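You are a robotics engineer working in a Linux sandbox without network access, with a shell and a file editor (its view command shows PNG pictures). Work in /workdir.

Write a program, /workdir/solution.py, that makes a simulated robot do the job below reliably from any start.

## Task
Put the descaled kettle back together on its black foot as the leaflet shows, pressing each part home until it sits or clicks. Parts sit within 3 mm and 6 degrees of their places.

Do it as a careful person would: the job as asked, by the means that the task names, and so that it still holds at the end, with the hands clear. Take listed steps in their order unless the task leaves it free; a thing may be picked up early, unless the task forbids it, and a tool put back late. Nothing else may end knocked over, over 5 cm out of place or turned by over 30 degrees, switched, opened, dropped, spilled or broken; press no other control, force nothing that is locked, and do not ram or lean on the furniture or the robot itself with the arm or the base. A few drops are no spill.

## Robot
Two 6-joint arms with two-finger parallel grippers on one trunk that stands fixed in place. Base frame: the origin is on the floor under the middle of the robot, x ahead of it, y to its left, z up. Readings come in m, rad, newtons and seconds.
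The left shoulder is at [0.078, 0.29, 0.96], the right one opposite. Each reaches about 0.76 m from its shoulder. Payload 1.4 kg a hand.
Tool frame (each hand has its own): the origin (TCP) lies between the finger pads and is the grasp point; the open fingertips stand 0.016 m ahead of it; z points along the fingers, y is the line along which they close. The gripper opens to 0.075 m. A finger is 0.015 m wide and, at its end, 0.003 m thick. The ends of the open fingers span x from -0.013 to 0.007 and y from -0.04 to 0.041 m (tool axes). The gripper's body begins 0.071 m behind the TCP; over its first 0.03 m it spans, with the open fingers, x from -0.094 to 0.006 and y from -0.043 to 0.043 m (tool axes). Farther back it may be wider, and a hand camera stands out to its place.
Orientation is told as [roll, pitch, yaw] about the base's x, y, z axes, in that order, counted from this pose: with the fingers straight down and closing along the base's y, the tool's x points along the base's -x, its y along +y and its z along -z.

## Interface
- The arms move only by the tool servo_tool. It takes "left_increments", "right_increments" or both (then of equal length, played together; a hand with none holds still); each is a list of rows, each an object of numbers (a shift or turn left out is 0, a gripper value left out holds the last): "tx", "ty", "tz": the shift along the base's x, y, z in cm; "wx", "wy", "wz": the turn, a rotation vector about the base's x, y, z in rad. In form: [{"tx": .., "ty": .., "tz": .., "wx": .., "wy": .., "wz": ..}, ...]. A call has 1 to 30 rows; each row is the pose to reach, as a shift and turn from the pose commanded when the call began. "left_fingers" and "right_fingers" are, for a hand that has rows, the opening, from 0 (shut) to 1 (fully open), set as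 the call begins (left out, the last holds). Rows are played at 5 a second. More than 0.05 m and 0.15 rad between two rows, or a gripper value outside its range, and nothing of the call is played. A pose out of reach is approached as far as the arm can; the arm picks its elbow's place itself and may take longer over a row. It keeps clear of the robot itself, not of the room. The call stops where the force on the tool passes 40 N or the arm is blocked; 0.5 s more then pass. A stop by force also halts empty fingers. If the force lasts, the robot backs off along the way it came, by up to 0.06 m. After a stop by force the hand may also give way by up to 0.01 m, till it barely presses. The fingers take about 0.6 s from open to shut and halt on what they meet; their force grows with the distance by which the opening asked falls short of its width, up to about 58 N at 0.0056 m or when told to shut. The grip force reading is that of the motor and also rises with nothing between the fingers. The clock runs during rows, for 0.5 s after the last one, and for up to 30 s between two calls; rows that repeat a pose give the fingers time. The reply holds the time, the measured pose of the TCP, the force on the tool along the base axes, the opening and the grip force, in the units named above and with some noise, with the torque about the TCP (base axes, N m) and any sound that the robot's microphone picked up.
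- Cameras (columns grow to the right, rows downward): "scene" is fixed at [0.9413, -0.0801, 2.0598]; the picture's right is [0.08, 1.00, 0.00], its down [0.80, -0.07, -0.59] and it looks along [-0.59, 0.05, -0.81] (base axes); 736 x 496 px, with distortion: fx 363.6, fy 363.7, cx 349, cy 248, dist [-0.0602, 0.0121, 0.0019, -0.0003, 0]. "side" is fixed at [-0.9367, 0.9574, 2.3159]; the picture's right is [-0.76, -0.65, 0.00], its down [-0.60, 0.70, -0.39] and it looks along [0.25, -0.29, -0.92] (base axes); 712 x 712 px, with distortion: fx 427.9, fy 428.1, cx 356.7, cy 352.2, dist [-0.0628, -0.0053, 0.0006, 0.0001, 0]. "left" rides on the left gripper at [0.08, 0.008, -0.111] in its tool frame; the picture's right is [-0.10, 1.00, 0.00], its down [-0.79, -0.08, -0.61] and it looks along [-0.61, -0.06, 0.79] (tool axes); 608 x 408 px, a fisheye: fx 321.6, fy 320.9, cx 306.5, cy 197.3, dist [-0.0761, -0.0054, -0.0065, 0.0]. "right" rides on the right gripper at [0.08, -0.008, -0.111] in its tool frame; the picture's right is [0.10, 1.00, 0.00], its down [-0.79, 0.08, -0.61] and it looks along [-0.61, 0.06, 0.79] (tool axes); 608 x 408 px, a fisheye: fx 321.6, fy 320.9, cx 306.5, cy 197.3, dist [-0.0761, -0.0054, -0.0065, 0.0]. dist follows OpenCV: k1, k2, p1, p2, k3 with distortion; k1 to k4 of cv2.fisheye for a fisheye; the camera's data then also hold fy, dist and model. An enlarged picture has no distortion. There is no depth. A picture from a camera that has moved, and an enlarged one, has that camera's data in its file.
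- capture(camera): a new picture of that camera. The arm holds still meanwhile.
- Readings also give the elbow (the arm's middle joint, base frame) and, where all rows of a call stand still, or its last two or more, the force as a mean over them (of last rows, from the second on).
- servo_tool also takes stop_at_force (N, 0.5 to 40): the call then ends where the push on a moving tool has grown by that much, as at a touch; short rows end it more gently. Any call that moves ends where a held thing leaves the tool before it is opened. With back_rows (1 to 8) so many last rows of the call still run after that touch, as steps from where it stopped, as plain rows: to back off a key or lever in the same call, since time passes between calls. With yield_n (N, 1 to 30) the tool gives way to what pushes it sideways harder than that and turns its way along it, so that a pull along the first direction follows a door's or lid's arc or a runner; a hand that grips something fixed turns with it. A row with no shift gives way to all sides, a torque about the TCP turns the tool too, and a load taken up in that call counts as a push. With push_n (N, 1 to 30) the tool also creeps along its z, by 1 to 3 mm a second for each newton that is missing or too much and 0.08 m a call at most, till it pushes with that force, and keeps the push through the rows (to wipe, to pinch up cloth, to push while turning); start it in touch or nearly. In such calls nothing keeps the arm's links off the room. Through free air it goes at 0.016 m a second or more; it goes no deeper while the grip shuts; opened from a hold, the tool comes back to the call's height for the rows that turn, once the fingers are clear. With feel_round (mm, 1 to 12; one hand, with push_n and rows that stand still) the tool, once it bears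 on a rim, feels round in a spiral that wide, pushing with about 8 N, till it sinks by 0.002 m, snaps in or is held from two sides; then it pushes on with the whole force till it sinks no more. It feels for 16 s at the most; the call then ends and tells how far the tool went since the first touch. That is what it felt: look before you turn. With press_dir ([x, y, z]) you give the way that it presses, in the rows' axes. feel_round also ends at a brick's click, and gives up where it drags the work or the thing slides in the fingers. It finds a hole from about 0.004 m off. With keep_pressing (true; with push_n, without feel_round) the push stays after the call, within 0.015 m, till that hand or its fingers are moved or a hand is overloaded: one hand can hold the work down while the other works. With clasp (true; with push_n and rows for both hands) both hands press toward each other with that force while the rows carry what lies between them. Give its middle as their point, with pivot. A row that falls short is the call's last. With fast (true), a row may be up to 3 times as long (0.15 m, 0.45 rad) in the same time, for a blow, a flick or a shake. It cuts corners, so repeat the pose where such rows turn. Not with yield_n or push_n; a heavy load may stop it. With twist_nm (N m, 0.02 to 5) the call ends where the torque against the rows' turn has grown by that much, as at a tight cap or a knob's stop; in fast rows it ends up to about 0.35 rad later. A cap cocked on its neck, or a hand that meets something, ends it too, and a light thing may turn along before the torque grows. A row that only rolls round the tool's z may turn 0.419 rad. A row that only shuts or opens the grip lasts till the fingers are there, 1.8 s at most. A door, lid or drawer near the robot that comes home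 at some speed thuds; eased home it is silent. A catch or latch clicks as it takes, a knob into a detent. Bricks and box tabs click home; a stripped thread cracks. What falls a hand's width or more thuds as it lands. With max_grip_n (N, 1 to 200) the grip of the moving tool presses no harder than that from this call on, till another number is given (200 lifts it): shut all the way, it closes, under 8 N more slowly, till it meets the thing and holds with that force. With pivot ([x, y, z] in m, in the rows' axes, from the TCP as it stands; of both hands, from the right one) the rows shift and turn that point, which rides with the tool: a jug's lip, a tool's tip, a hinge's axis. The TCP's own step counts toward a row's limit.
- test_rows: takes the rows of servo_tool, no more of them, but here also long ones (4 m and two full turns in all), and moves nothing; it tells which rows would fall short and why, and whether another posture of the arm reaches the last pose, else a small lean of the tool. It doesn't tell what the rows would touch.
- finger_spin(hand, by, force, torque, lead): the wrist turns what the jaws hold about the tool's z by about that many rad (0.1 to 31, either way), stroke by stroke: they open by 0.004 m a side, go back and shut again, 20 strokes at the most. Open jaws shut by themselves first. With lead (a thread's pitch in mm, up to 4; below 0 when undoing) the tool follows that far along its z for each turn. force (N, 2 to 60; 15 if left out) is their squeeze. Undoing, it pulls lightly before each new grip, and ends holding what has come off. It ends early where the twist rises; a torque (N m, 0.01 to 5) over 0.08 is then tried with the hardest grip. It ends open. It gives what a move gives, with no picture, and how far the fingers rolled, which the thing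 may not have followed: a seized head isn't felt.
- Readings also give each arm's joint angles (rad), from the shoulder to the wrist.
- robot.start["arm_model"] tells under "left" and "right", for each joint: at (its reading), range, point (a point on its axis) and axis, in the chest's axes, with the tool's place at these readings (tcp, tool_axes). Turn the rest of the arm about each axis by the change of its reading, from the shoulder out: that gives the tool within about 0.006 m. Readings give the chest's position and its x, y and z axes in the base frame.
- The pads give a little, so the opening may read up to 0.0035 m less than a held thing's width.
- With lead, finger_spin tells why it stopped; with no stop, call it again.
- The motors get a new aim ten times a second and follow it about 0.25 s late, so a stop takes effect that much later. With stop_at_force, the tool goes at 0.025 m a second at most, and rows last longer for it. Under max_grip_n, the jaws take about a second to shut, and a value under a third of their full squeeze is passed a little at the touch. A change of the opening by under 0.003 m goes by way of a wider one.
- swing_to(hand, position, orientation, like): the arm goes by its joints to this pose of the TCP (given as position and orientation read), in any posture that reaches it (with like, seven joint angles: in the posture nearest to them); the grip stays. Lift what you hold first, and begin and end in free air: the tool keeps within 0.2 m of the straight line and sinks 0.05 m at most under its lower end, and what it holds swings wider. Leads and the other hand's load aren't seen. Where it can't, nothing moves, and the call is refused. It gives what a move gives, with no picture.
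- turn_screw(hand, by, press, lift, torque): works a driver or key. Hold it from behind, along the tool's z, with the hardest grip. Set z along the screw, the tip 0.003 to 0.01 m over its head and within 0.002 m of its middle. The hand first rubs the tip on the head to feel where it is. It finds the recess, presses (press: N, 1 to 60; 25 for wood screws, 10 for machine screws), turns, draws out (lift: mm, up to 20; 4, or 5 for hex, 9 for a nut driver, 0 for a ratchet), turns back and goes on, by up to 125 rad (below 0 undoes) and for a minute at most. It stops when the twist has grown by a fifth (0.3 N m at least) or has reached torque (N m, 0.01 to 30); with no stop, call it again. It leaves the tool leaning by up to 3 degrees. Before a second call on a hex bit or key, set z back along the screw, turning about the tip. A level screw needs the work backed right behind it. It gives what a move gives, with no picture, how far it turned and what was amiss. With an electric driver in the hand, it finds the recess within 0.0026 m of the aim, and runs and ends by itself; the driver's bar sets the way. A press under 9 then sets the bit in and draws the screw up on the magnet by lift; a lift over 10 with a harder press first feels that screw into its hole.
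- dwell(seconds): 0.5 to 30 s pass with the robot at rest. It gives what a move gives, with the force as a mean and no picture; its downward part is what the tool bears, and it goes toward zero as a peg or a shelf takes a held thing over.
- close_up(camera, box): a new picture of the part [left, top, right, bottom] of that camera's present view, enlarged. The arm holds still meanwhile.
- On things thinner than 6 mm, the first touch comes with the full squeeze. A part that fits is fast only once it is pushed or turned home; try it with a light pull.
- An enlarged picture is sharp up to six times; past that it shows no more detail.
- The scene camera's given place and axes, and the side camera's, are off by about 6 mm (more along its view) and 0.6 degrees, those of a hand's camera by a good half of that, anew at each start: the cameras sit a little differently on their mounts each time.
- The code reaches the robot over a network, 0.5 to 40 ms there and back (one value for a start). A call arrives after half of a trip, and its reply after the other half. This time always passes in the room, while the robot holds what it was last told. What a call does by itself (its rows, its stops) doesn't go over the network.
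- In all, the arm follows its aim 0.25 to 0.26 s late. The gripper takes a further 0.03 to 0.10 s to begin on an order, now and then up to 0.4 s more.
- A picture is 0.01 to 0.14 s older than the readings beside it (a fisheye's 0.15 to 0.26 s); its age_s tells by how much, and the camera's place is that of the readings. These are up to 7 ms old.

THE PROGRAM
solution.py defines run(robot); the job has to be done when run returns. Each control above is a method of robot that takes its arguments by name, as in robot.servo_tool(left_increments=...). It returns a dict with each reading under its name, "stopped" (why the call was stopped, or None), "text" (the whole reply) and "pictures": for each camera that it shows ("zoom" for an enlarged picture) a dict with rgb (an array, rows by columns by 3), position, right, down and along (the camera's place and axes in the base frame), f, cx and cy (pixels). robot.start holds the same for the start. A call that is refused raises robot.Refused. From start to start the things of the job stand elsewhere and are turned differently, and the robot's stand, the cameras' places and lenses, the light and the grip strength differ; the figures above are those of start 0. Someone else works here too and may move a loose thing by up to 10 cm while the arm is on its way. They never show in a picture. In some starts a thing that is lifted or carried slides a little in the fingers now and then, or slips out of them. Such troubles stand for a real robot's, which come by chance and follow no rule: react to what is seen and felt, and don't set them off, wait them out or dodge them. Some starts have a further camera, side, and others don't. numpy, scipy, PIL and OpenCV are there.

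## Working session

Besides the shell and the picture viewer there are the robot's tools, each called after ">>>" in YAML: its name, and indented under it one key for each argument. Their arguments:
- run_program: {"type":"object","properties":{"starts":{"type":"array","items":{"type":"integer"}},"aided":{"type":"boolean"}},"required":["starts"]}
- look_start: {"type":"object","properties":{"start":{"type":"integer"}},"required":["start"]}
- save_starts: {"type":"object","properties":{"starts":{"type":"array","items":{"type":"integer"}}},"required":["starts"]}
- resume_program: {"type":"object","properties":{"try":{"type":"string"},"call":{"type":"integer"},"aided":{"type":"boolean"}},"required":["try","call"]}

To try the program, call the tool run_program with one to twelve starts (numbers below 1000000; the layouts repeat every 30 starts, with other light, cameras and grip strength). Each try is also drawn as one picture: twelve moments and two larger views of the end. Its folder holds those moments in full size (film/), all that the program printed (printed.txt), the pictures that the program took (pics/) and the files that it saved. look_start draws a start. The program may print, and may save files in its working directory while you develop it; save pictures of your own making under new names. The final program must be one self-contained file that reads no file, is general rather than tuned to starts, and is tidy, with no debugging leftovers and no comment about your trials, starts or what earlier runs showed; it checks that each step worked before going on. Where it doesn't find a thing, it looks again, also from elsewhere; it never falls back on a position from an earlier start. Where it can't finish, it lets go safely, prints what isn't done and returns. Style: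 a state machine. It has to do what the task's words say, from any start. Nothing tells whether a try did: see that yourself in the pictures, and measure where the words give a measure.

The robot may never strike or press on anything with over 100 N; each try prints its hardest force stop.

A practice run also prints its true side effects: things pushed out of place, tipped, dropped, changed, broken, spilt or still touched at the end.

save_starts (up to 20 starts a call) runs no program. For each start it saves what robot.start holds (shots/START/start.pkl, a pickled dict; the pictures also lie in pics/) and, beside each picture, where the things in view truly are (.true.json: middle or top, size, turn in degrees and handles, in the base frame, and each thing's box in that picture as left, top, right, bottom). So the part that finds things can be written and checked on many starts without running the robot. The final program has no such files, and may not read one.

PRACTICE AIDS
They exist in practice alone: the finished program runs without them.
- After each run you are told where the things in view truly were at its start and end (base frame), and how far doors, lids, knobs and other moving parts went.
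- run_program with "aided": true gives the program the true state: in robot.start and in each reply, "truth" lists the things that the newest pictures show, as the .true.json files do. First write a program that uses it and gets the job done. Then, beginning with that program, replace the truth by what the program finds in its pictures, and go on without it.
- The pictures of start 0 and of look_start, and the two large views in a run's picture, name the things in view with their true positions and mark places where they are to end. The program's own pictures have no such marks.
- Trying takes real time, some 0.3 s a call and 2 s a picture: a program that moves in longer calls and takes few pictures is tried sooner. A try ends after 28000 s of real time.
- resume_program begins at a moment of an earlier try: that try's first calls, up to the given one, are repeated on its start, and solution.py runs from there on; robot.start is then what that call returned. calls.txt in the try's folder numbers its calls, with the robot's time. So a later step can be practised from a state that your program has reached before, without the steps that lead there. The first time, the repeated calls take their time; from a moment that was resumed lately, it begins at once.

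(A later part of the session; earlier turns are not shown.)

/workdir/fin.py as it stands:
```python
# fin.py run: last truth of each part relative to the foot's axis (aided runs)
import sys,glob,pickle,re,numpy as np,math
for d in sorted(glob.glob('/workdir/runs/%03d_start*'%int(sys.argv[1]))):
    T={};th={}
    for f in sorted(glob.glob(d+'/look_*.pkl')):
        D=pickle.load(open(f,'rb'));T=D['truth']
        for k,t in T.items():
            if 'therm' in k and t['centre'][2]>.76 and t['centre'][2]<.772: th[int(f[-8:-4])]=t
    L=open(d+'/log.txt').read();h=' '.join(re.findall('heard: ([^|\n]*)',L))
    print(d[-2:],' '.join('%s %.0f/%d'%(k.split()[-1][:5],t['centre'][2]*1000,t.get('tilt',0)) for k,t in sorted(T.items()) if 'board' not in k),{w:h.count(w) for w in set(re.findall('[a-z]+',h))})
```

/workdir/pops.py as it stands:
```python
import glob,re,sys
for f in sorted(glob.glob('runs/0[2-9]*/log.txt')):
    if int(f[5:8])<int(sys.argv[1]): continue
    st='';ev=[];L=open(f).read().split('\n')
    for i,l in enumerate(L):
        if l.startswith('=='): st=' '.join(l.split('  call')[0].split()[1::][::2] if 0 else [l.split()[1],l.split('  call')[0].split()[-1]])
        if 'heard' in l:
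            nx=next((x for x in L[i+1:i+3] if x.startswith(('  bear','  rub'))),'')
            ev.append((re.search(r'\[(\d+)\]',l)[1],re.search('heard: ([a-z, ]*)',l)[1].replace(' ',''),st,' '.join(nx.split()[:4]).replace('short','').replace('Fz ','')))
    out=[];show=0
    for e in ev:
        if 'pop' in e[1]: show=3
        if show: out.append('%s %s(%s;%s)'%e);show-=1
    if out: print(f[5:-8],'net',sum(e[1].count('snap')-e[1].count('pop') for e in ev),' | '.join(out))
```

>>> run_program:
  starts: [41,60,61,62,63,64,65,66,67,68,69]
  aided: true

```text
start 41: the program ran to its end; ended at 1627 s after 844 calls; force stops 0; side effects: none; picture: runs/032_start41/film.png
truly, at the start (base frame, m): kettle foot middle [0.589, -0.063, 0.765], turned 67.0 degrees; control block middle [0.329, -0.568, 0.752], turned -157.0 degrees; heating plate middle [0.34, 0.038, 0.758], turned -76.0 degrees; seal ring middle [0.392, 0.218, 0.757], turned 88.0 degrees; limescale filter middle [0.369, -0.194, 0.744], turned 93.0 degrees; steam pipe middle [0.507, -0.303, 0.783], turned -89.0 degrees; water gauge middle [0.488, -0.364, 0.796], turned -89.0 degrees; thermostat middle [0.311, -0.102, 0.749], turned -62.0 degrees; thermostat middle [0.485, -0.429, 0.757], turned 86.0 degrees; steel jug middle [0.585, 0.275, 0.81], turned -159.0 degrees; kettle handle middle [0.413, -0.349, 0.761], turned 78.0 degrees; switch block middle [0.458, -0.079, 0.75], turned 142.0 degrees; pilot lens middle [0.325, -0.152, 0.749], turned -105.0 degrees; rocker cap middle [0.336, -0.397, 0.756], turned -116.0 degrees; dished lid middle [0.534, -0.57, 0.76], turned -108.0 degrees; lid knob middle [0.433, -0.216, 0.75], turned 94.0 degrees
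truly, at the end (base frame, m): kettle foot middle [0.383, -0.013, 0.765], turned 69.0 degrees; control block middle [0.375, -0.033, 0.759], turned -111.0 degrees; heating plate middle [0.376, -0.032, 0.79], turned -35.0 degrees; seal ring middle [0.375, -0.033, 0.789], turned 72.0 degrees; limescale filter middle [0.362, -0.066, 0.864], turned 69.0 degrees; steam pipe middle [0.389, 0.003, 0.856], turned 8.0 degrees; water gauge middle [0.44, -0.057, 0.843], turned -156.0 degrees; steel jug middle [0.394, -0.015, 0.84], turned 69.0 degrees; kettle handle middle [0.404, 0.045, 0.841], turned 69.0 degrees; switch block middle [0.405, 0.047, 0.902], turned 69.0 degrees; pilot lens middle [0.4, 0.035, 0.914], turned -130.0 degrees; rocker cap middle [0.408, 0.055, 0.913], turned -111.0 degrees; dished lid middle [0.375, -0.033, 0.91], turned -23.0 degrees; lid knob middle [0.375, -0.033, 0.922], turned -56.0 degrees; teakettle parts board middle [0.484, -0.404, 0.762], turned -89.0 degrees
!! 55 the heating plate lies otherwise than was thought < take take _check_place
The kettle is together.

start 60: the program ran to its end; ended at 1719 s after 898 calls; force stops 0; side effects: none; picture: runs/032_start60/film.png
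truly, at the start (base frame, m): kettle foot middle [0.555, -0.026, 0.765], turned 176.0 degrees; control block middle [0.483, -0.515, 0.747], turned -151.0 degrees; heating plate middle [0.398, -0.021, 0.753], turned -92.0 degrees; seal ring middle [0.426, 0.431, 0.756], turned -108.0 degrees; limescale filter middle [0.4, -0.543, 0.744], turned 139.0 degrees; steam pipe middle [0.538, -0.215, 0.783], turned -90.0 degrees; water gauge middle [0.518, -0.275, 0.796], turned -90.0 degrees; thermostat middle [0.342, -0.428, 0.749], turned 129.0 degrees; thermostat middle [0.532, -0.415, 0.757], turned 121.0 degrees; steel jug middle [0.467, 0.225, 0.81], turned 32.0 degrees; kettle handle middle [0.357, -0.234, 0.761], turned -138.0 degrees; switch block middle [0.472, -0.249, 0.758], turned -153.0 degrees; pilot lens middle [0.586, -0.173, 0.749], turned 149.0 degrees; rocker cap middle [0.568, -0.458, 0.748], turned -52.0 degrees; dished lid middle [0.613, -0.326, 0.763], turned -177.0 degrees; lid knob middle [0.524, -0.129, 0.75], turned -39.0 degrees
truly, at the end (base frame, m): kettle foot middle [0.405, -0.001, 0.765], turned 71.0 degrees; heating plate middle [0.398, -0.022, 0.79], turned -81.0 degrees; seal ring middle [0.398, -0.021, 0.789], turned -163.0 degrees; limescale filter middle [0.387, -0.055, 0.864], turned 71.0 degrees; steam pipe middle [0.41, 0.015, 0.856], turned -22.0 degrees; water gauge middle [0.464, -0.044, 0.843], turned -93.0 degrees; steel jug middle [0.416, -0.002, 0.84], turned 71.0 degrees; kettle handle middle [0.425, 0.057, 0.841], turned 71.0 degrees; switch block middle [0.425, 0.059, 0.902], turned 72.0 degrees; pilot lens middle [0.421, 0.047, 0.914], turned -162.0 degrees; rocker cap middle [0.428, 0.068, 0.913], turned 72.0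 degrees; dished lid middle [0.398, -0.021, 0.909], turned -132.0 degrees; lid knob middle [0.398, -0.021, 0.921], turned -24.0 degrees
!! 56 the pilot lens is not where it was thought to be < choose check_table check_table
!! 300 the heating plate has slid in the fingers < put_in put_in _enter _line_up _see _check_hold
!! 480 the limescale filter has slid in the fingers < put_in bring _see _check_hold
!! 541 the water gauge has slid in the fingers < take take _see_held _check_hold
!! 693 the rocker cap has slid in the fingers < take take _see_held _check_hold
!! 745 the pilot lens has slid in the fingers < take take _see_held _check_hold
!! 746 the pilot lens is not where it was thought to be < choose
The kettle is together.

start 61: the program ran to its end; ended at 1791 s after 945 calls; force stops 0; side effects: none; picture: runs/032_start61/film.png
truly, at the start (base frame, m): kettle foot middle [0.625, -0.005, 0.765], turned -14.0 degrees; control block middle [0.432, -0.536, 0.747], turned -137.0 degrees; heating plate middle [0.406, 0.11, 0.758], turned 2.0 degrees; seal ring middle [0.379, 0.323, 0.757], turned -168.0 degrees; limescale filter middle [0.396, -0.251, 0.752], turned 148.0 degrees; steam pipe middle [0.538, -0.215, 0.783], turned -90.0 degrees; water gauge middle [0.518, -0.275, 0.796], turned -90.0 degrees; thermostat middle [0.337, -0.323, 0.749], turned 97.0 degrees; thermostat middle [0.534, -0.127, 0.749], turned 149.0 degrees; steel jug middle [0.583, 0.402, 0.81], turned -5.0 degrees; kettle handle middle [0.623, -0.296, 0.761], turned 112.0 degrees; switch block middle [0.333, -0.424, 0.75], turned -136.0 degrees; pilot lens middle [0.355, -0.195, 0.757], turned -31.0 degrees; rocker cap middle [0.435, -0.266, 0.756], turned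 38.0 degrees; dished lid middle [0.581, -0.427, 0.763], turned 103.0 degrees; lid knob middle [0.386, -0.149, 0.75], turned 86.0 degrees
truly, at the end (base frame, m): kettle foot middle [0.406, -0.005, 0.765], turned 68.0 degrees; control block middle [0.398, -0.025, 0.759], turned -112.0 degrees; heating plate middle [0.398, -0.025, 0.79], turned -23.0 degrees; seal ring middle [0.398, -0.024, 0.789], turned -175.0 degrees; water gauge middle [0.463, -0.051, 0.843], turned -97.0 degrees; steel jug middle [0.417, -0.007, 0.84], turned 68.0 degrees; kettle handle middle [0.429, 0.053, 0.841], turned 68.0 degrees; switch block middle [0.43, 0.054, 0.902], turned 69.0 degrees; pilot lens middle [0.425, 0.042, 0.914], turned -37.0 degrees; rocker cap middle [0.433, 0.063, 0.913], turned 69.0 degrees; dished lid middle [0.398, -0.024, 0.909], turned 157.0 degrees; lid knob middle [0.398, -0.024, 0.921], turned 111.0 degrees
The kettle is together.

start 62: the program ran to its end; ended at 1785 s after 918 calls; force stops 0; side effects: none; picture: runs/032_start62/film.png
truly, at the start (base frame, m): kettle foot middle [0.451, 0.025, 0.765], turned -30.0 degrees; control block middle [0.52, -0.451, 0.747], turned 2.0 degrees; heating plate middle [0.295, 0.196, 0.761], turned -110.0 degrees; seal ring middle [0.317, 0.481, 0.754], turned 106.0 degrees; limescale filter middle [0.321, 0.033, 0.744], turned 110.0 degrees; steam pipe middle [0.438, -0.165, 0.783], turned -90.0 degrees; water gauge middle [0.418, -0.225, 0.796], turned -90.0 degrees; thermostat middle [0.464, -0.112, 0.749], turned 165.0 degrees; thermostat middle [0.236, -0.212, 0.749], turned -168.0 degrees; steel jug middle [0.546, 0.414, 0.811], turned -131.0 degrees; kettle handle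 middle [0.277, -0.065, 0.753], turned 164.0 degrees; switch block middle [0.383, -0.102, 0.75], turned -96.0 degrees; pilot lens middle [0.22, -0.311, 0.749], turned 92.0 degrees; rocker cap middle [0.511, -0.121, 0.748], turned 5.0 degrees; dished lid middle [0.361, -0.411, 0.762], turned -7.0 degrees; lid knob middle [0.57, -0.154, 0.758], turned -111.0 degrees
truly, at the end (base frame, m): kettle foot middle [0.395, 0.029, 0.765], turned 72.0 degrees; control block middle [0.388, 0.009, 0.759], turned 72.0 degrees; seal ring middle [0.389, 0.009, 0.789], turned 56.0 degrees; limescale filter middle [0.378, -0.026, 0.864], turned 72.0 degrees; water gauge middle [0.455, -0.013, 0.843], turned -123.0 degrees; steel jug middle [0.406, 0.027, 0.84], turned 72.0 degrees; kettle handle middle [0.414, 0.087, 0.841], turned 71.0 degrees; switch block middle [0.415, 0.089, 0.902], turned 71.0 degrees; pilot lens middle [0.411, 0.077, 0.914], turned 43.0 degrees; rocker cap middle [0.418, 0.098, 0.913], turned 71.0 degrees; dished lid middle [0.389, 0.009, 0.91], turned 121.0 degrees; lid knob middle [0.389, 0.009, 0.922], turned -83.0 degrees; teakettle parts board middle [0.413, -0.265, 0.762], turned -90.0 degrees; teakettle parts board middle [0.436, 0.314, 0.744], turned -95.0 degrees
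!! 176 the first thermostat has slid in the fingers < take take _see_held _check_hold
!! 183 the first thermostat has slid in the fingers < put_in bring _see _check_hold
The kettle is together.

start 63: the program ran to its end; ended at 1634 s after 860 calls; force stops 0; side effects: none; picture: runs/032_start63/film.png
truly, at the start (base frame, m): kettle foot middle [0.488, -0.122, 0.765], turned -30.0 degrees; control block middle [0.364, -0.48, 0.755], turned 176.0 degrees; heating plate middle [0.368, 0.115, 0.761], turned 109.0 degrees; seal ring middle [0.415, 0.376, 0.756], turned 121.0 degrees; limescale filter middle [0.644, -0.08, 0.744], turned -161.0 degrees; steam pipe middle [0.488, -0.265, 0.783], turned -90.0 degrees; water gauge middle [0.468, -0.325, 0.796], turned -90.0 degrees; thermostat middle [0.554, -0.324, 0.757], turned 114.0 degrees; thermostat middle [0.288, -0.422, 0.749], turned -144.0 degrees; steel jug middle [0.628, 0.33, 0.81], turned 27.0 degrees; kettle handle middle [0.313, -0.134, 0.753], turned 91.0 degrees; switch block middle [0.449, 0.003, 0.75], turned 2.0 degrees; pilot lens middle [0.631, -0.268, 0.749], turned 141.0 degrees; rocker cap middle [0.429, -0.505, 0.748], turned -88.0 degrees; dished lid middle [0.568, -0.454, 0.763], turned 95.0 degrees; lid knob middle [0.321, -0.22, 0.755], turned -4.0 degrees
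truly, at the end (base frame, m): kettle foot middle [0.4, -0.008, 0.765], turned 65.0 degrees; control block middle [0.391, -0.028, 0.759], turned -115.0 degrees; heating plate middle [0.391, -0.027, 0.79], turned 117.0 degrees; seal ring middle [0.392, -0.027, 0.789], turned 70.0 degrees; limescale filter middle [0.376, -0.06, 0.864], turned 66.0 degrees; steam pipe middle [0.407, 0.007, 0.856], turned -69.0 degrees; water gauge middle [0.455, -0.057, 0.843], turned -100.0 degrees; steel jug middle [0.411, -0.011, 0.84], turned 66.0 degrees; kettle handle middle [0.426, 0.048, 0.841], turned 66.0 degrees; switch block middle [0.427, 0.05, 0.902], turned 66.0 degrees; pilot lens middle [0.421, 0.038, 0.914], turned -153.0 degrees; rocker cap middle [0.43, 0.058, 0.913], turned 67.0 degrees; dished lid middle [0.391, -0.028, 0.91], turned 147.0 degrees; lid knob middle [0.391, -0.028, 0.922], turned -59.0 degrees; teakettle parts board middle [0.463, -0.365, 0.762], turned -90.0 degrees
!! 426 the limescale filter has slid in the fingers < take take _see_held _check_hold
!! 666 the rocker cap has slid in the fingers < put_in bring _see _check_hold
The kettle is together.

start 64: the program ran to its end; ended at 1854 s after 955 calls; force stops 0; side effects: none; picture: runs/032_start64/film.png
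truly, at the start (base frame, m): kettle foot middle [0.489, -0.081, 0.765], turned 91.0 degrees; control block middle [0.301, -0.467, 0.755], turned 58.0 degrees; heating plate middle [0.391, 0.128, 0.761], turned -37.0 degrees; seal ring middle [0.483, 0.34, 0.757], turned 29.0 degrees; limescale filter middle [0.441, -0.459, 0.752], turned -112.0 degrees; steam pipe middle [0.488, -0.265, 0.783], turned -90.0 degrees; water gauge middle [0.468, -0.325, 0.796], turned -90.0 degrees; thermostat middle [0.326, -0.246, 0.757], turned -127.0 degrees; thermostat middle [0.385, -0.463, 0.757], turned -117.0 degrees; steel jug middle [0.58, 0.138, 0.81], turned 70.0 degrees; kettle handle middle [0.454, -0.381, 0.761], turned 107.0 degrees; switch block middle [0.553, -0.202, 0.75], turned 75.0 degrees; pilot lens middle [0.443, -0.533, 0.749], turned 105.0 degrees; rocker cap middle [0.622, -0.331, 0.756], turned 93.0 degrees; dished lid middle [0.572, -0.504, 0.763], turned 101.0 degrees; lid knob middle [0.356, -0.002, 0.75], turned 127.0 degrees
truly, at the end (base frame, m): kettle foot middle [0.385, -0.022, 0.765], turned 64.0 degrees; control block middle [0.376, -0.041, 0.759], turned 64.0 degrees; heating plate middle [0.375, -0.041, 0.79], turned 128.0 degrees; seal ring middle [0.375, -0.04, 0.789], turned -18.0 degrees; limescale filter middle [0.36, -0.073, 0.864], turned 64.0 degrees; water gauge middle [0.438, -0.071, 0.843], turned -115.0 degrees; steel jug middle [0.396, -0.025, 0.84], turned 64.0 degrees; kettle handle middle [0.411, 0.034, 0.841], turned 65.0 degrees; switch block middle [0.412, 0.036, 0.902], turned 65.0 degrees; pilot lens middle [0.407, 0.024, 0.914], turned -11.0 degrees; rocker cap middle [0.416, 0.044, 0.913], turned 64.0 degrees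; dished lid middle [0.375, -0.041, 0.91], turned 168.0 degrees; lid knob middle [0.375, -0.041, 0.922], turned 69.0 degrees; teakettle parts board middle [0.463, -0.365, 0.762], turned -90.0 degrees
!! 599 the right arm was stopped: stopped in row 10 (right hand): the held thing left the tool; the commanded pose is now the measured one < put_in br
!! 783 the pilot lens does not go in < put_in put_in _enter
!! 861 the lid is not where it was thought to be < take take
The kettle is together.

start 65: the program ran to its end; ended at 2702 s after 1541 calls; force stops 0; side effects: none; picture: runs/032_start65/film.png
truly, at the start (base frame, m): kettle foot middle [0.458, -0.137, 0.765], turned 25.0 degrees; control block middle [0.342, -0.462, 0.752], turned -173.0 degrees; heating plate middle [0.391, 0.087, 0.761], turned -81.0 degrees; seal ring middle [0.411, 0.29, 0.757], turned -142.0 degrees; limescale filter middle [0.611, -0.15, 0.744], turned -68.0 degrees; steam pipe middle [0.538, -0.315, 0.783], turned -90.0 degrees; water gauge middle [0.518, -0.375, 0.796], turned -90.0 degrees; thermostat middle [0.67, -0.295, 0.757], turned -148.0 degrees; thermostat middle [0.368, -0.251, 0.749], turned -46.0 degrees; steel jug middle [0.596, 0.321, 0.81], turned 76.0 degrees; kettle handle middle [0.583, 0.028, 0.758], turned 27.0 degrees; switch block middle [0.528, -0.259, 0.75], turned -160.0 degrees; rocker cap middle [0.408, -0.412, 0.756], turned 9.0 degrees; dished lid middle [0.609, -0.517, 0.763], turned 104.0 degrees; lid knob middle [0.463, -0.542, 0.758], turned -54.0 degrees; teakettle parts board middle [0.519, 0.196, 0.744], turned -91.0 degrees
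truly, at the end (base frame, m): kettle foot middle [0.404, -0.031, 0.765], turned 62.0 degrees; control block middle [0.394, -0.05, 0.759], turned -118.0 degrees; heating plate middle [0.394, -0.051, 0.79], turned 89.0 degrees; seal ring middle [0.394, -0.051, 0.789], turned 148.0 degrees; limescale filter middle [0.378, -0.082, 0.864], turned 63.0 degrees; water gauge middle [0.456, -0.083, 0.843], turned -103.0 degrees; steel jug middle [0.415, -0.034, 0.84], turned 62.0 degrees; kettle handle middle [0.433, 0.023, 0.841], turned 62.0 degrees; switch block middle [0.434, 0.025, 0.902], turned 62.0 degrees; rocker cap middle [0.438, 0.033, 0.913], turned 62.0 degrees; dished lid middle [0.394, -0.05, 0.909], turned 147.0 degrees; lid knob middle [0.463, -0.542, 0.758], turned -54.0 degrees; teakettle parts board middle [0.513, -0.415, 0.762], turned -90.0 degrees
!! 493 the jug does not go in < put_in put_in _enter
!! 636 the jug has slid in the fingers < put_in put_in _enter _see _check_hold
!! 785 the jug does not go in < put_in put_in _enter
!! 887 the jug has slid in the fingers < put_in put_in _enter _see _check_hold
!! 1027 the limescale filter is not where it was thought to be < take take
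!! 1168 the handle has slid in the fingers < take take _see_held _check_hold
!! 1169 the handle is not where it was thought to be < choose
!! 1326 the rocker cap has slid in the fingers < take take _see_held _check_hold
!! 1479 the lid is not where it was thought to be < take take
TIME

start 66: the program ran to its end; ended at 942 s after 486 calls; force stops 0; side effects: jugkettle cutout1 on the floor; picture: runs/032_start66/film.png
truly, at the start (base frame, m): kettle foot middle [0.598, -0.028, 0.765], turned 1.0 degrees; control block middle [0.498, -0.343, 0.755], turned 176.0 degrees; heating plate middle [0.402, 0.067, 0.753], turned 12.0 degrees; seal ring middle [0.397, 0.428, 0.755], turned 55.0 degrees; limescale filter middle [0.33, -0.367, 0.748], turned -22.0 degrees; steam pipe middle [0.538, -0.215, 0.783], turned -90.0 degrees; water gauge middle [0.518, -0.275, 0.796], turned -90.0 degrees; thermostat middle [0.422, -0.063, 0.749], turned -145.0 degrees; thermostat middle [0.331, -0.211, 0.749], turned -85.0 degrees; steel jug middle [0.632, 0.277, 0.81], turned 8.0 degrees; kettle handle middle [0.496, -0.194, 0.763], turned -19.0 degrees; switch block middle [0.385, -0.379, 0.758], turned -95.0 degrees; pilot lens middle [0.397, -0.471, 0.749], turned -33.0 degrees; rocker cap middle [0.364, -0.241, 0.756], turned -166.0 degrees; dished lid middle [0.598, -0.37, 0.763], turned -90.0 degrees; lid knob middle [0.496, -0.459, 0.756], turned -106.0 degrees
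truly, at the end (base frame, m): kettle foot middle [0.395, 0.0, 0.765], turned 68.0 degrees; control block middle [0.388, -0.02, 0.759], turned -112.0 degrees; heating plate middle [0.42, 0.226, 0.761], turned 41.0 degrees; seal ring middle [0.397, 0.428, 0.755], turned 55.0 degrees; limescale filter middle [0.33, -0.367, 0.748], turned -22.0 degrees; steam pipe middle [0.538, -0.215, 0.783], turned -90.0 degrees; water gauge middle [0.518, -0.275, 0.796], turned -90.0 degrees; thermostat middle [0.375, -0.015, 0.767], turned 30.0 degrees; steel jug middle [0.632, 0.277, 0.81], turned 8.0 degrees; kettle handle middle [0.496, -0.194, 0.763], turned -19.0 degrees; switch block middle [0.385, -0.379, 0.758], turned -95.0 degrees; pilot lens middle [0.397, -0.471, 0.749], turned -33.0 degrees; rocker cap middle [0.364, -0.241, 0.756], turned -166.0 degrees; dished lid middle [0.598, -0.37, 0.763], turned -90.0 degrees; lid knob middle [0.496, -0.459, 0.756], turned -106.0 degrees
!! 265 the second thermostat has slid in the fingers < put_in bring _see _check_hold
!! 284 the second thermostat lies otherwise than was thought < take take _check_place
!! 302 the right arm was stopped: stopped in row 29 (right hand): the held thing left the tool; the commanded pose is now the measured one < put_in br
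!! 370 the second thermostat is nowhere to be seen < seek run
!! 428 the second thermostat is nowhere to be seen < seek run
!! 486 the second thermostat is nowhere to be seen < seek run
Not done: second thermostat, heating plate, seal ring, jug, steam pipe, limescale filter, water gauge, handle, switch block, rocker cap, pilot lens, lid, knob.

start 67: the program ran to its end; ended at 1915 s after 983 calls; force stops 0; side effects: none; picture: runs/032_start67/film.png
truly, at the start (base frame, m): kettle foot middle [0.55, -0.022, 0.765], turned -8.0 degrees; control block middle [0.422, -0.517, 0.752], turned -76.0 degrees; heating plate middle [0.393, 0.113, 0.76], turned -91.0 degrees; seal ring middle [0.468, 0.245, 0.757], turned 168.0 degrees; limescale filter middle [0.481, -0.183, 0.744], turned 132.0 degrees; steam pipe middle [0.538, -0.265, 0.783], turned -90.0 degrees; water gauge middle [0.518, -0.325, 0.796], turned -90.0 degrees; thermostat middle [0.663, -0.378, 0.757], turned -123.0 degrees; thermostat middle [0.569, -0.299, 0.757], turned 161.0 degrees; steel jug middle [0.687, 0.165, 0.81], turned -28.0 degrees; kettle handle middle [0.546, -0.154, 0.753], turned 98.0 degrees; switch block middle [0.338, -0.404, 0.75], turned -112.0 degrees; pilot lens middle [0.486, -0.308, 0.757], turned 77.0 degrees; rocker cap middle [0.39, -0.439, 0.756], turned 25.0 degrees; dished lid middle [0.614, -0.52, 0.761], turned 167.0 degrees; lid knob middle [0.352, -0.154, 0.75], turned 26.0 degrees
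truly, at the end (base frame, m): kettle foot middle [0.401, -0.002, 0.765], turned 67.0 degrees; control block middle [0.392, -0.021, 0.759], turned -113.0 degrees; heating plate middle [0.393, -0.022, 0.79], turned 118.0 degrees; seal ring middle [0.393, -0.021, 0.789], turned 140.0 degrees; limescale filter middle [0.378, -0.054, 0.864], turned 67.0 degrees; steam pipe middle [0.408, 0.014, 0.856], turned -37.0 degrees; water gauge middle [0.456, -0.049, 0.843], turned -84.0 degrees; thermostat middle [0.38, -0.016, 0.767], turned -41.0 degrees; steel jug middle [0.412, -0.004, 0.84], turned 67.0 degrees; kettle handle middle [0.425, 0.055, 0.841], turned 65.0 degrees; switch block middle [0.426, 0.057, 0.902], turned 65.0 degrees; pilot lens middle [0.421, 0.045, 0.914], turned 167.0 degrees; rocker cap middle [0.43, 0.065, 0.913], turned 65.0 degrees; dished lid middle [0.392, -0.021, 0.91], turned -134.0 degrees; lid knob middle [0.392, -0.021, 0.922], turned 178.0 degrees
!! 697 the rocker cap lies otherwise than was thought < take take _check_place
!! 885 the lid is not where it was thought to be < take take
The kettle is together.

start 68: the program ran to its end; ended at 1758 s after 904 calls; force stops 0; side effects: none; picture: runs/032_start68/film.png
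truly, at the start (base frame, m): kettle foot middle [0.395, -0.128, 0.765], turned 1.0 degrees; control block middle [0.451, -0.64, 0.747], turned -2.0 degrees; heating plate middle [0.386, 0.046, 0.761], turned 156.0 degrees; seal ring middle [0.518, 0.33, 0.756], turned 90.0 degrees; limescale filter middle [0.423, -0.378, 0.752], turned -120.0 degrees; steam pipe middle [0.538, -0.315, 0.783], turned -90.0 degrees; water gauge middle [0.518, -0.375, 0.796], turned -90.0 degrees; thermostat middle [0.579, -0.326, 0.757], turned 72.0 degrees; thermostat middle [0.553, -0.386, 0.757], turned 68.0 degrees; steel jug middle [0.607, 0.119, 0.81], turned 161.0 degrees; kettle handle middle [0.556, -0.241, 0.753], turned 145.0 degrees; switch block middle [0.369, -0.236, 0.75], turned -173.0 degrees; pilot lens middle [0.521, -0.106, 0.749], turned 18.0 degrees; rocker cap middle [0.378, -0.613, 0.748], turned 127.0 degrees; dished lid middle [0.616, -0.536, 0.763], turned 37.0 degrees; lid knob middle [0.447, -0.23, 0.75], turned 49.0 degrees
truly, at the end (base frame, m): kettle foot middle [0.394, -0.043, 0.765], turned 61.0 degrees; heating plate middle [0.383, -0.061, 0.79], turned 7.0 degrees; seal ring middle [0.384, -0.061, 0.789], turned 40.0 degrees; limescale filter middle [0.366, -0.092, 0.864], turned 61.0 degrees; steam pipe middle [0.402, -0.028, 0.856], turned -43.0 degrees; water gauge middle [0.444, -0.095, 0.843], turned -119.0 degrees; steel jug middle [0.404, -0.046, 0.84], turned 61.0 degrees; kettle handle middle [0.423, 0.011, 0.841], turned 61.0 degrees; switch block middle [0.424, 0.013, 0.902], turned 62.0 degrees; pilot lens middle [0.418, 0.001, 0.914], turned 5.0 degrees; rocker cap middle [0.428, 0.021, 0.913], turned -117.0 degrees; dished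 lid middle [0.383, -0.062, 0.91], turned 96.0 degrees; lid knob middle [0.383, -0.062, 0.922], turned -131.0 degrees
!! 305 the seal ring has slid in the fingers < put_in put_in _enter _line_up _see _check_hold
!! 432 the right arm was stopped: stopped in row 28 (right hand): the held thing left the tool; the commanded pose is now the measured one < put_in br
!! 560 the pilot lens is not where it was thought to be < choose check_table check_table
The kettle is together.

start 69: the program ran to its end; ended at 2287 s after 1153 calls; force stops 0; side effects: none; picture: runs/032_start69/film.png
truly, at the start (base frame, m): kettle foot middle [0.522, -0.033, 0.765], turned -121.0 degrees; control block middle [0.316, -0.444, 0.755], turned -90.0 degrees; heating plate middle [0.364, 0.177, 0.761], turned -175.0 degrees; seal ring middle [0.39, 0.445, 0.755], turned 131.0 degrees; limescale filter middle [0.333, -0.044, 0.744], turned 2.0 degrees; steam pipe middle [0.492, -0.218, 0.783], turned -92.0 degrees; water gauge middle [0.47, -0.277, 0.796], turned -92.0 degrees; thermostat middle [0.359, -0.332, 0.757], turned -61.0 degrees; thermostat middle [0.399, -0.122, 0.749], turned 61.0 degrees; steel jug middle [0.618, 0.366, 0.811], turned -178.0 degrees; kettle handle middle [0.388, 0.022, 0.753], turned -87.0 degrees; switch block middle [0.328, -0.106, 0.75], turned -118.0 degrees; pilot lens middle [0.549, -0.214, 0.757], turned -118.0 degrees; rocker cap middle [0.593, -0.306, 0.756], turned 0.0 degrees; dished lid middle [0.516, -0.477, 0.761], turned 125.0 degrees; lid knob middle [0.623, -0.227, 0.758], turned 53.0 degrees
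truly, at the end (base frame, m): kettle foot middle [0.386, 0.008, 0.765], turned 69.0 degrees; control block middle [0.378, -0.012, 0.759], turned -111.0 degrees; heating plate middle [0.378, -0.012, 0.79], turned 177.0 degrees; seal ring middle [0.378, -0.012, 0.789], turned 56.0 degrees; limescale filter middle [0.365, -0.045, 0.864], turned 69.0 degrees; water gauge middle [0.443, -0.037, 0.843], turned -135.0 degrees; steel jug middle [0.397, 0.006, 0.84], turned 69.0 degrees; kettle handle middle [0.409, 0.066, 0.841], turned 69.0 degrees; switch block middle [0.409, 0.069, 0.902], turned 67.0 degrees; pilot lens middle [0.404, 0.057, 0.914], turned -5.0 degrees; rocker cap middle [0.413, 0.077, 0.914], turned 68.0 degrees; dished lid middle [0.379, -0.011, 0.909], turned -151.0 degrees; lid knob middle [0.379, -0.011, 0.921], turned 110.0 degrees; teakettle parts board middle [0.463, -0.317, 0.762], turned -92.0 degrees
!! 102 the foot lies otherwise than was thought < take take _check_place
!! 141 the control block lies otherwise than was thought < take take _check_place
!! 374 the jug has slid in the fingers < take take _see_held _check_hold
Not done: a catch that does not click.
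```

```bash
cd /workdir && python3 fin.py 32 && python3 pops.py 32; cat lg.sh
```

```text
41 block 759/0 lid 910/0 plate 790/0 foot 765/0 handl 841/0 knob 922/0 filte 864/1 lens 914/0 cap 913/0 ring 789/0 pipe 856/0 jug 840/0 block 902/0 therm 767/0 gauge 843/0 {'snap': 9}
60 tray 756/0 block 759/0 lid 909/0 plate 790/0 foot 765/0 handl 841/0 knob 921/0 filte 864/1 lens 914/0 cap 913/0 ring 789/0 pipe 856/0 jug 840/0 block 902/0 leafl 873/0 therm 767/0 gauge 843/0 {'snap': 9}
61 block 759/0 lid 909/0 plate 790/0 foot 765/0 handl 841/0 knob 921/0 filte 864/1 lens 914/0 cap 913/0 ring 789/0 pipe 856/0 jug 840/0 block 902/0 leafl 873/0 therm 767/0 gauge 843/0 {'pop': 1, 'snap': 10}
62 tray 756/0 block 759/0 lid 910/0 plate 790/0 foot 765/0 handl 841/0 knob 922/0 filte 864/1 lens 914/0 cap 913/0 ring 789/0 pipe 856/0 jug 840/0 block 902/0 leafl 873/0 therm 767/0 gauge 843/0 {'pop': 1, 'snap': 10}
63 tray 756/0 block 759/0 lid 910/0 plate 790/0 foot 765/0 handl 841/0 knob 922/0 filte 864/0 lens 914/0 cap 913/0 ring 789/0 pipe 856/0 jug 840/0 block 902/0 leafl 873/0 therm 767/0 gauge 843/0 {'snap': 9}
64 block 759/0 lid 910/0 plate 790/0 foot 765/0 handl 841/0 knob 922/0 filte 864/2 lens 914/0 cap 913/0 ring 789/0 pipe 856/0 jug 840/0 block 902/0 therm 767/0 gauge 843/0 {'snap': 9}
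65 tray 756/0 block 759/0 lid 909/0 plate 790/0 foot 765/0 handl 841/0 knob 758/0 filte 864/0 lens 914/0 cap 913/0 ring 789/0 pipe 856/0 jug 840/0 block 902/0 leafl 873/0 therm 767/0 gauge 843/0 {'pop': 1, 'snap': 9}
66 block 759/0 lid 763/0 plate 761/0 foot 765/0 handl 763/88 knob 756/22 filte 748/90 lens 749/0 cap 756/0 ring 755/7 pipe 783/0 jug 810/0 block 758/0 therm 9/74 gauge 796/0 {'thud': 2, 'snap': 1}
67 tray 756/0 block 759/0 lid 910/0 plate 790/0 foot 765/0 handl 841/0 knob 922/0 filte 864/1 lens 914/0 cap 913/0 ring 789/0 pipe 856/0 jug 840/0 block 902/0 leafl 873/0 therm 767/0 gauge 843/0 {'pop': 1, 'snap': 10}
68 block 759/0 lid 910/0 plate 790/0 foot 765/0 handl 841/0 knob 922/0 filte 864/0 lens 914/0 cap 913/0 ring 789/0 pipe 856/0 jug 840/0 block 902/0 therm 767/0 gauge 843/0 {'thud': 1, 'snap': 9}
69 block 759/0 lid 909/0 plate 790/0 foot 765/0 handl 841/1 knob 921/0 filte 864/1 lens 914/1 cap 914/1 ring 789/0 pipe 856/0 jug 840/0 block 902/1 leafl 873/0 therm 767/0 gauge 843/0 {'pop': 3, 'snap': 10}
032_start61 net 9 680 snap,pop(PUT_IN block;) | 705 snap(MEND cap;bear 4: 5.4) | 767 snap(PRESS cap;bear 7: 12.3)
032_start62 net 9 893 snap,pop(PUT_IN knob;bear 1: 3.9) | 909 snap(MEND MEND;)
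032_start65 net 8 1082 pop(PUT_IN filter;rub: 0.2 ) | 1085 snap(PUT_IN filter;bear 1: 4.8) | 1256 snap(PRESS handle;bear 4: 5.6)
032_start67 net 9 661 snap,pop(PUT_IN block;rub: -0.6 ) | 684 snap(MEND cap;bear 4: 6.2) | 750 snap(PRESS cap;bear 7: 11.1)
032_start69 net 7 706 pop(PRESS cap;bear 12: 11.4) | 752 snap(MEND lens;bear 4: 6.3) | 771 pop(MEND lens;) | 848 snap(MEND lens;bear 6: 8.9) | 1005 pop(MEND lens;bear 12: 12.5) | 1054 snap(PRESS lens;bear 4: 6.3) | 1106 snap(PRESS lid;bear 8: 7.7)
# lg.sh RUN from to : log lines between two call numbers
python3 - "$@" <<'P'
import sys,re,glob
f=glob.glob('/workdir/runs/%s*/log.txt'%sys.argv[1]);f=[x for x in f if x.endswith(sys.argv[1]+'/log.txt')] or f
a,b=int(sys.argv[2]),int(sys.argv[3]);n=0
for l in open(f[0]):
    m=re.search(r'(?:look|call|!!) (\d+)',l)
    if m: n=int(m[1])
    if a<=n<=b and not l.startswith(('Setback','  table')): print(re.sub(r' slop.* F',' F',l.rstrip()).replace('-0.0','0').replace('0.0 ','0 ').replace(' 0.',' .').replace('-0.','-.').replace('[0.','[.')[:170])
P
```

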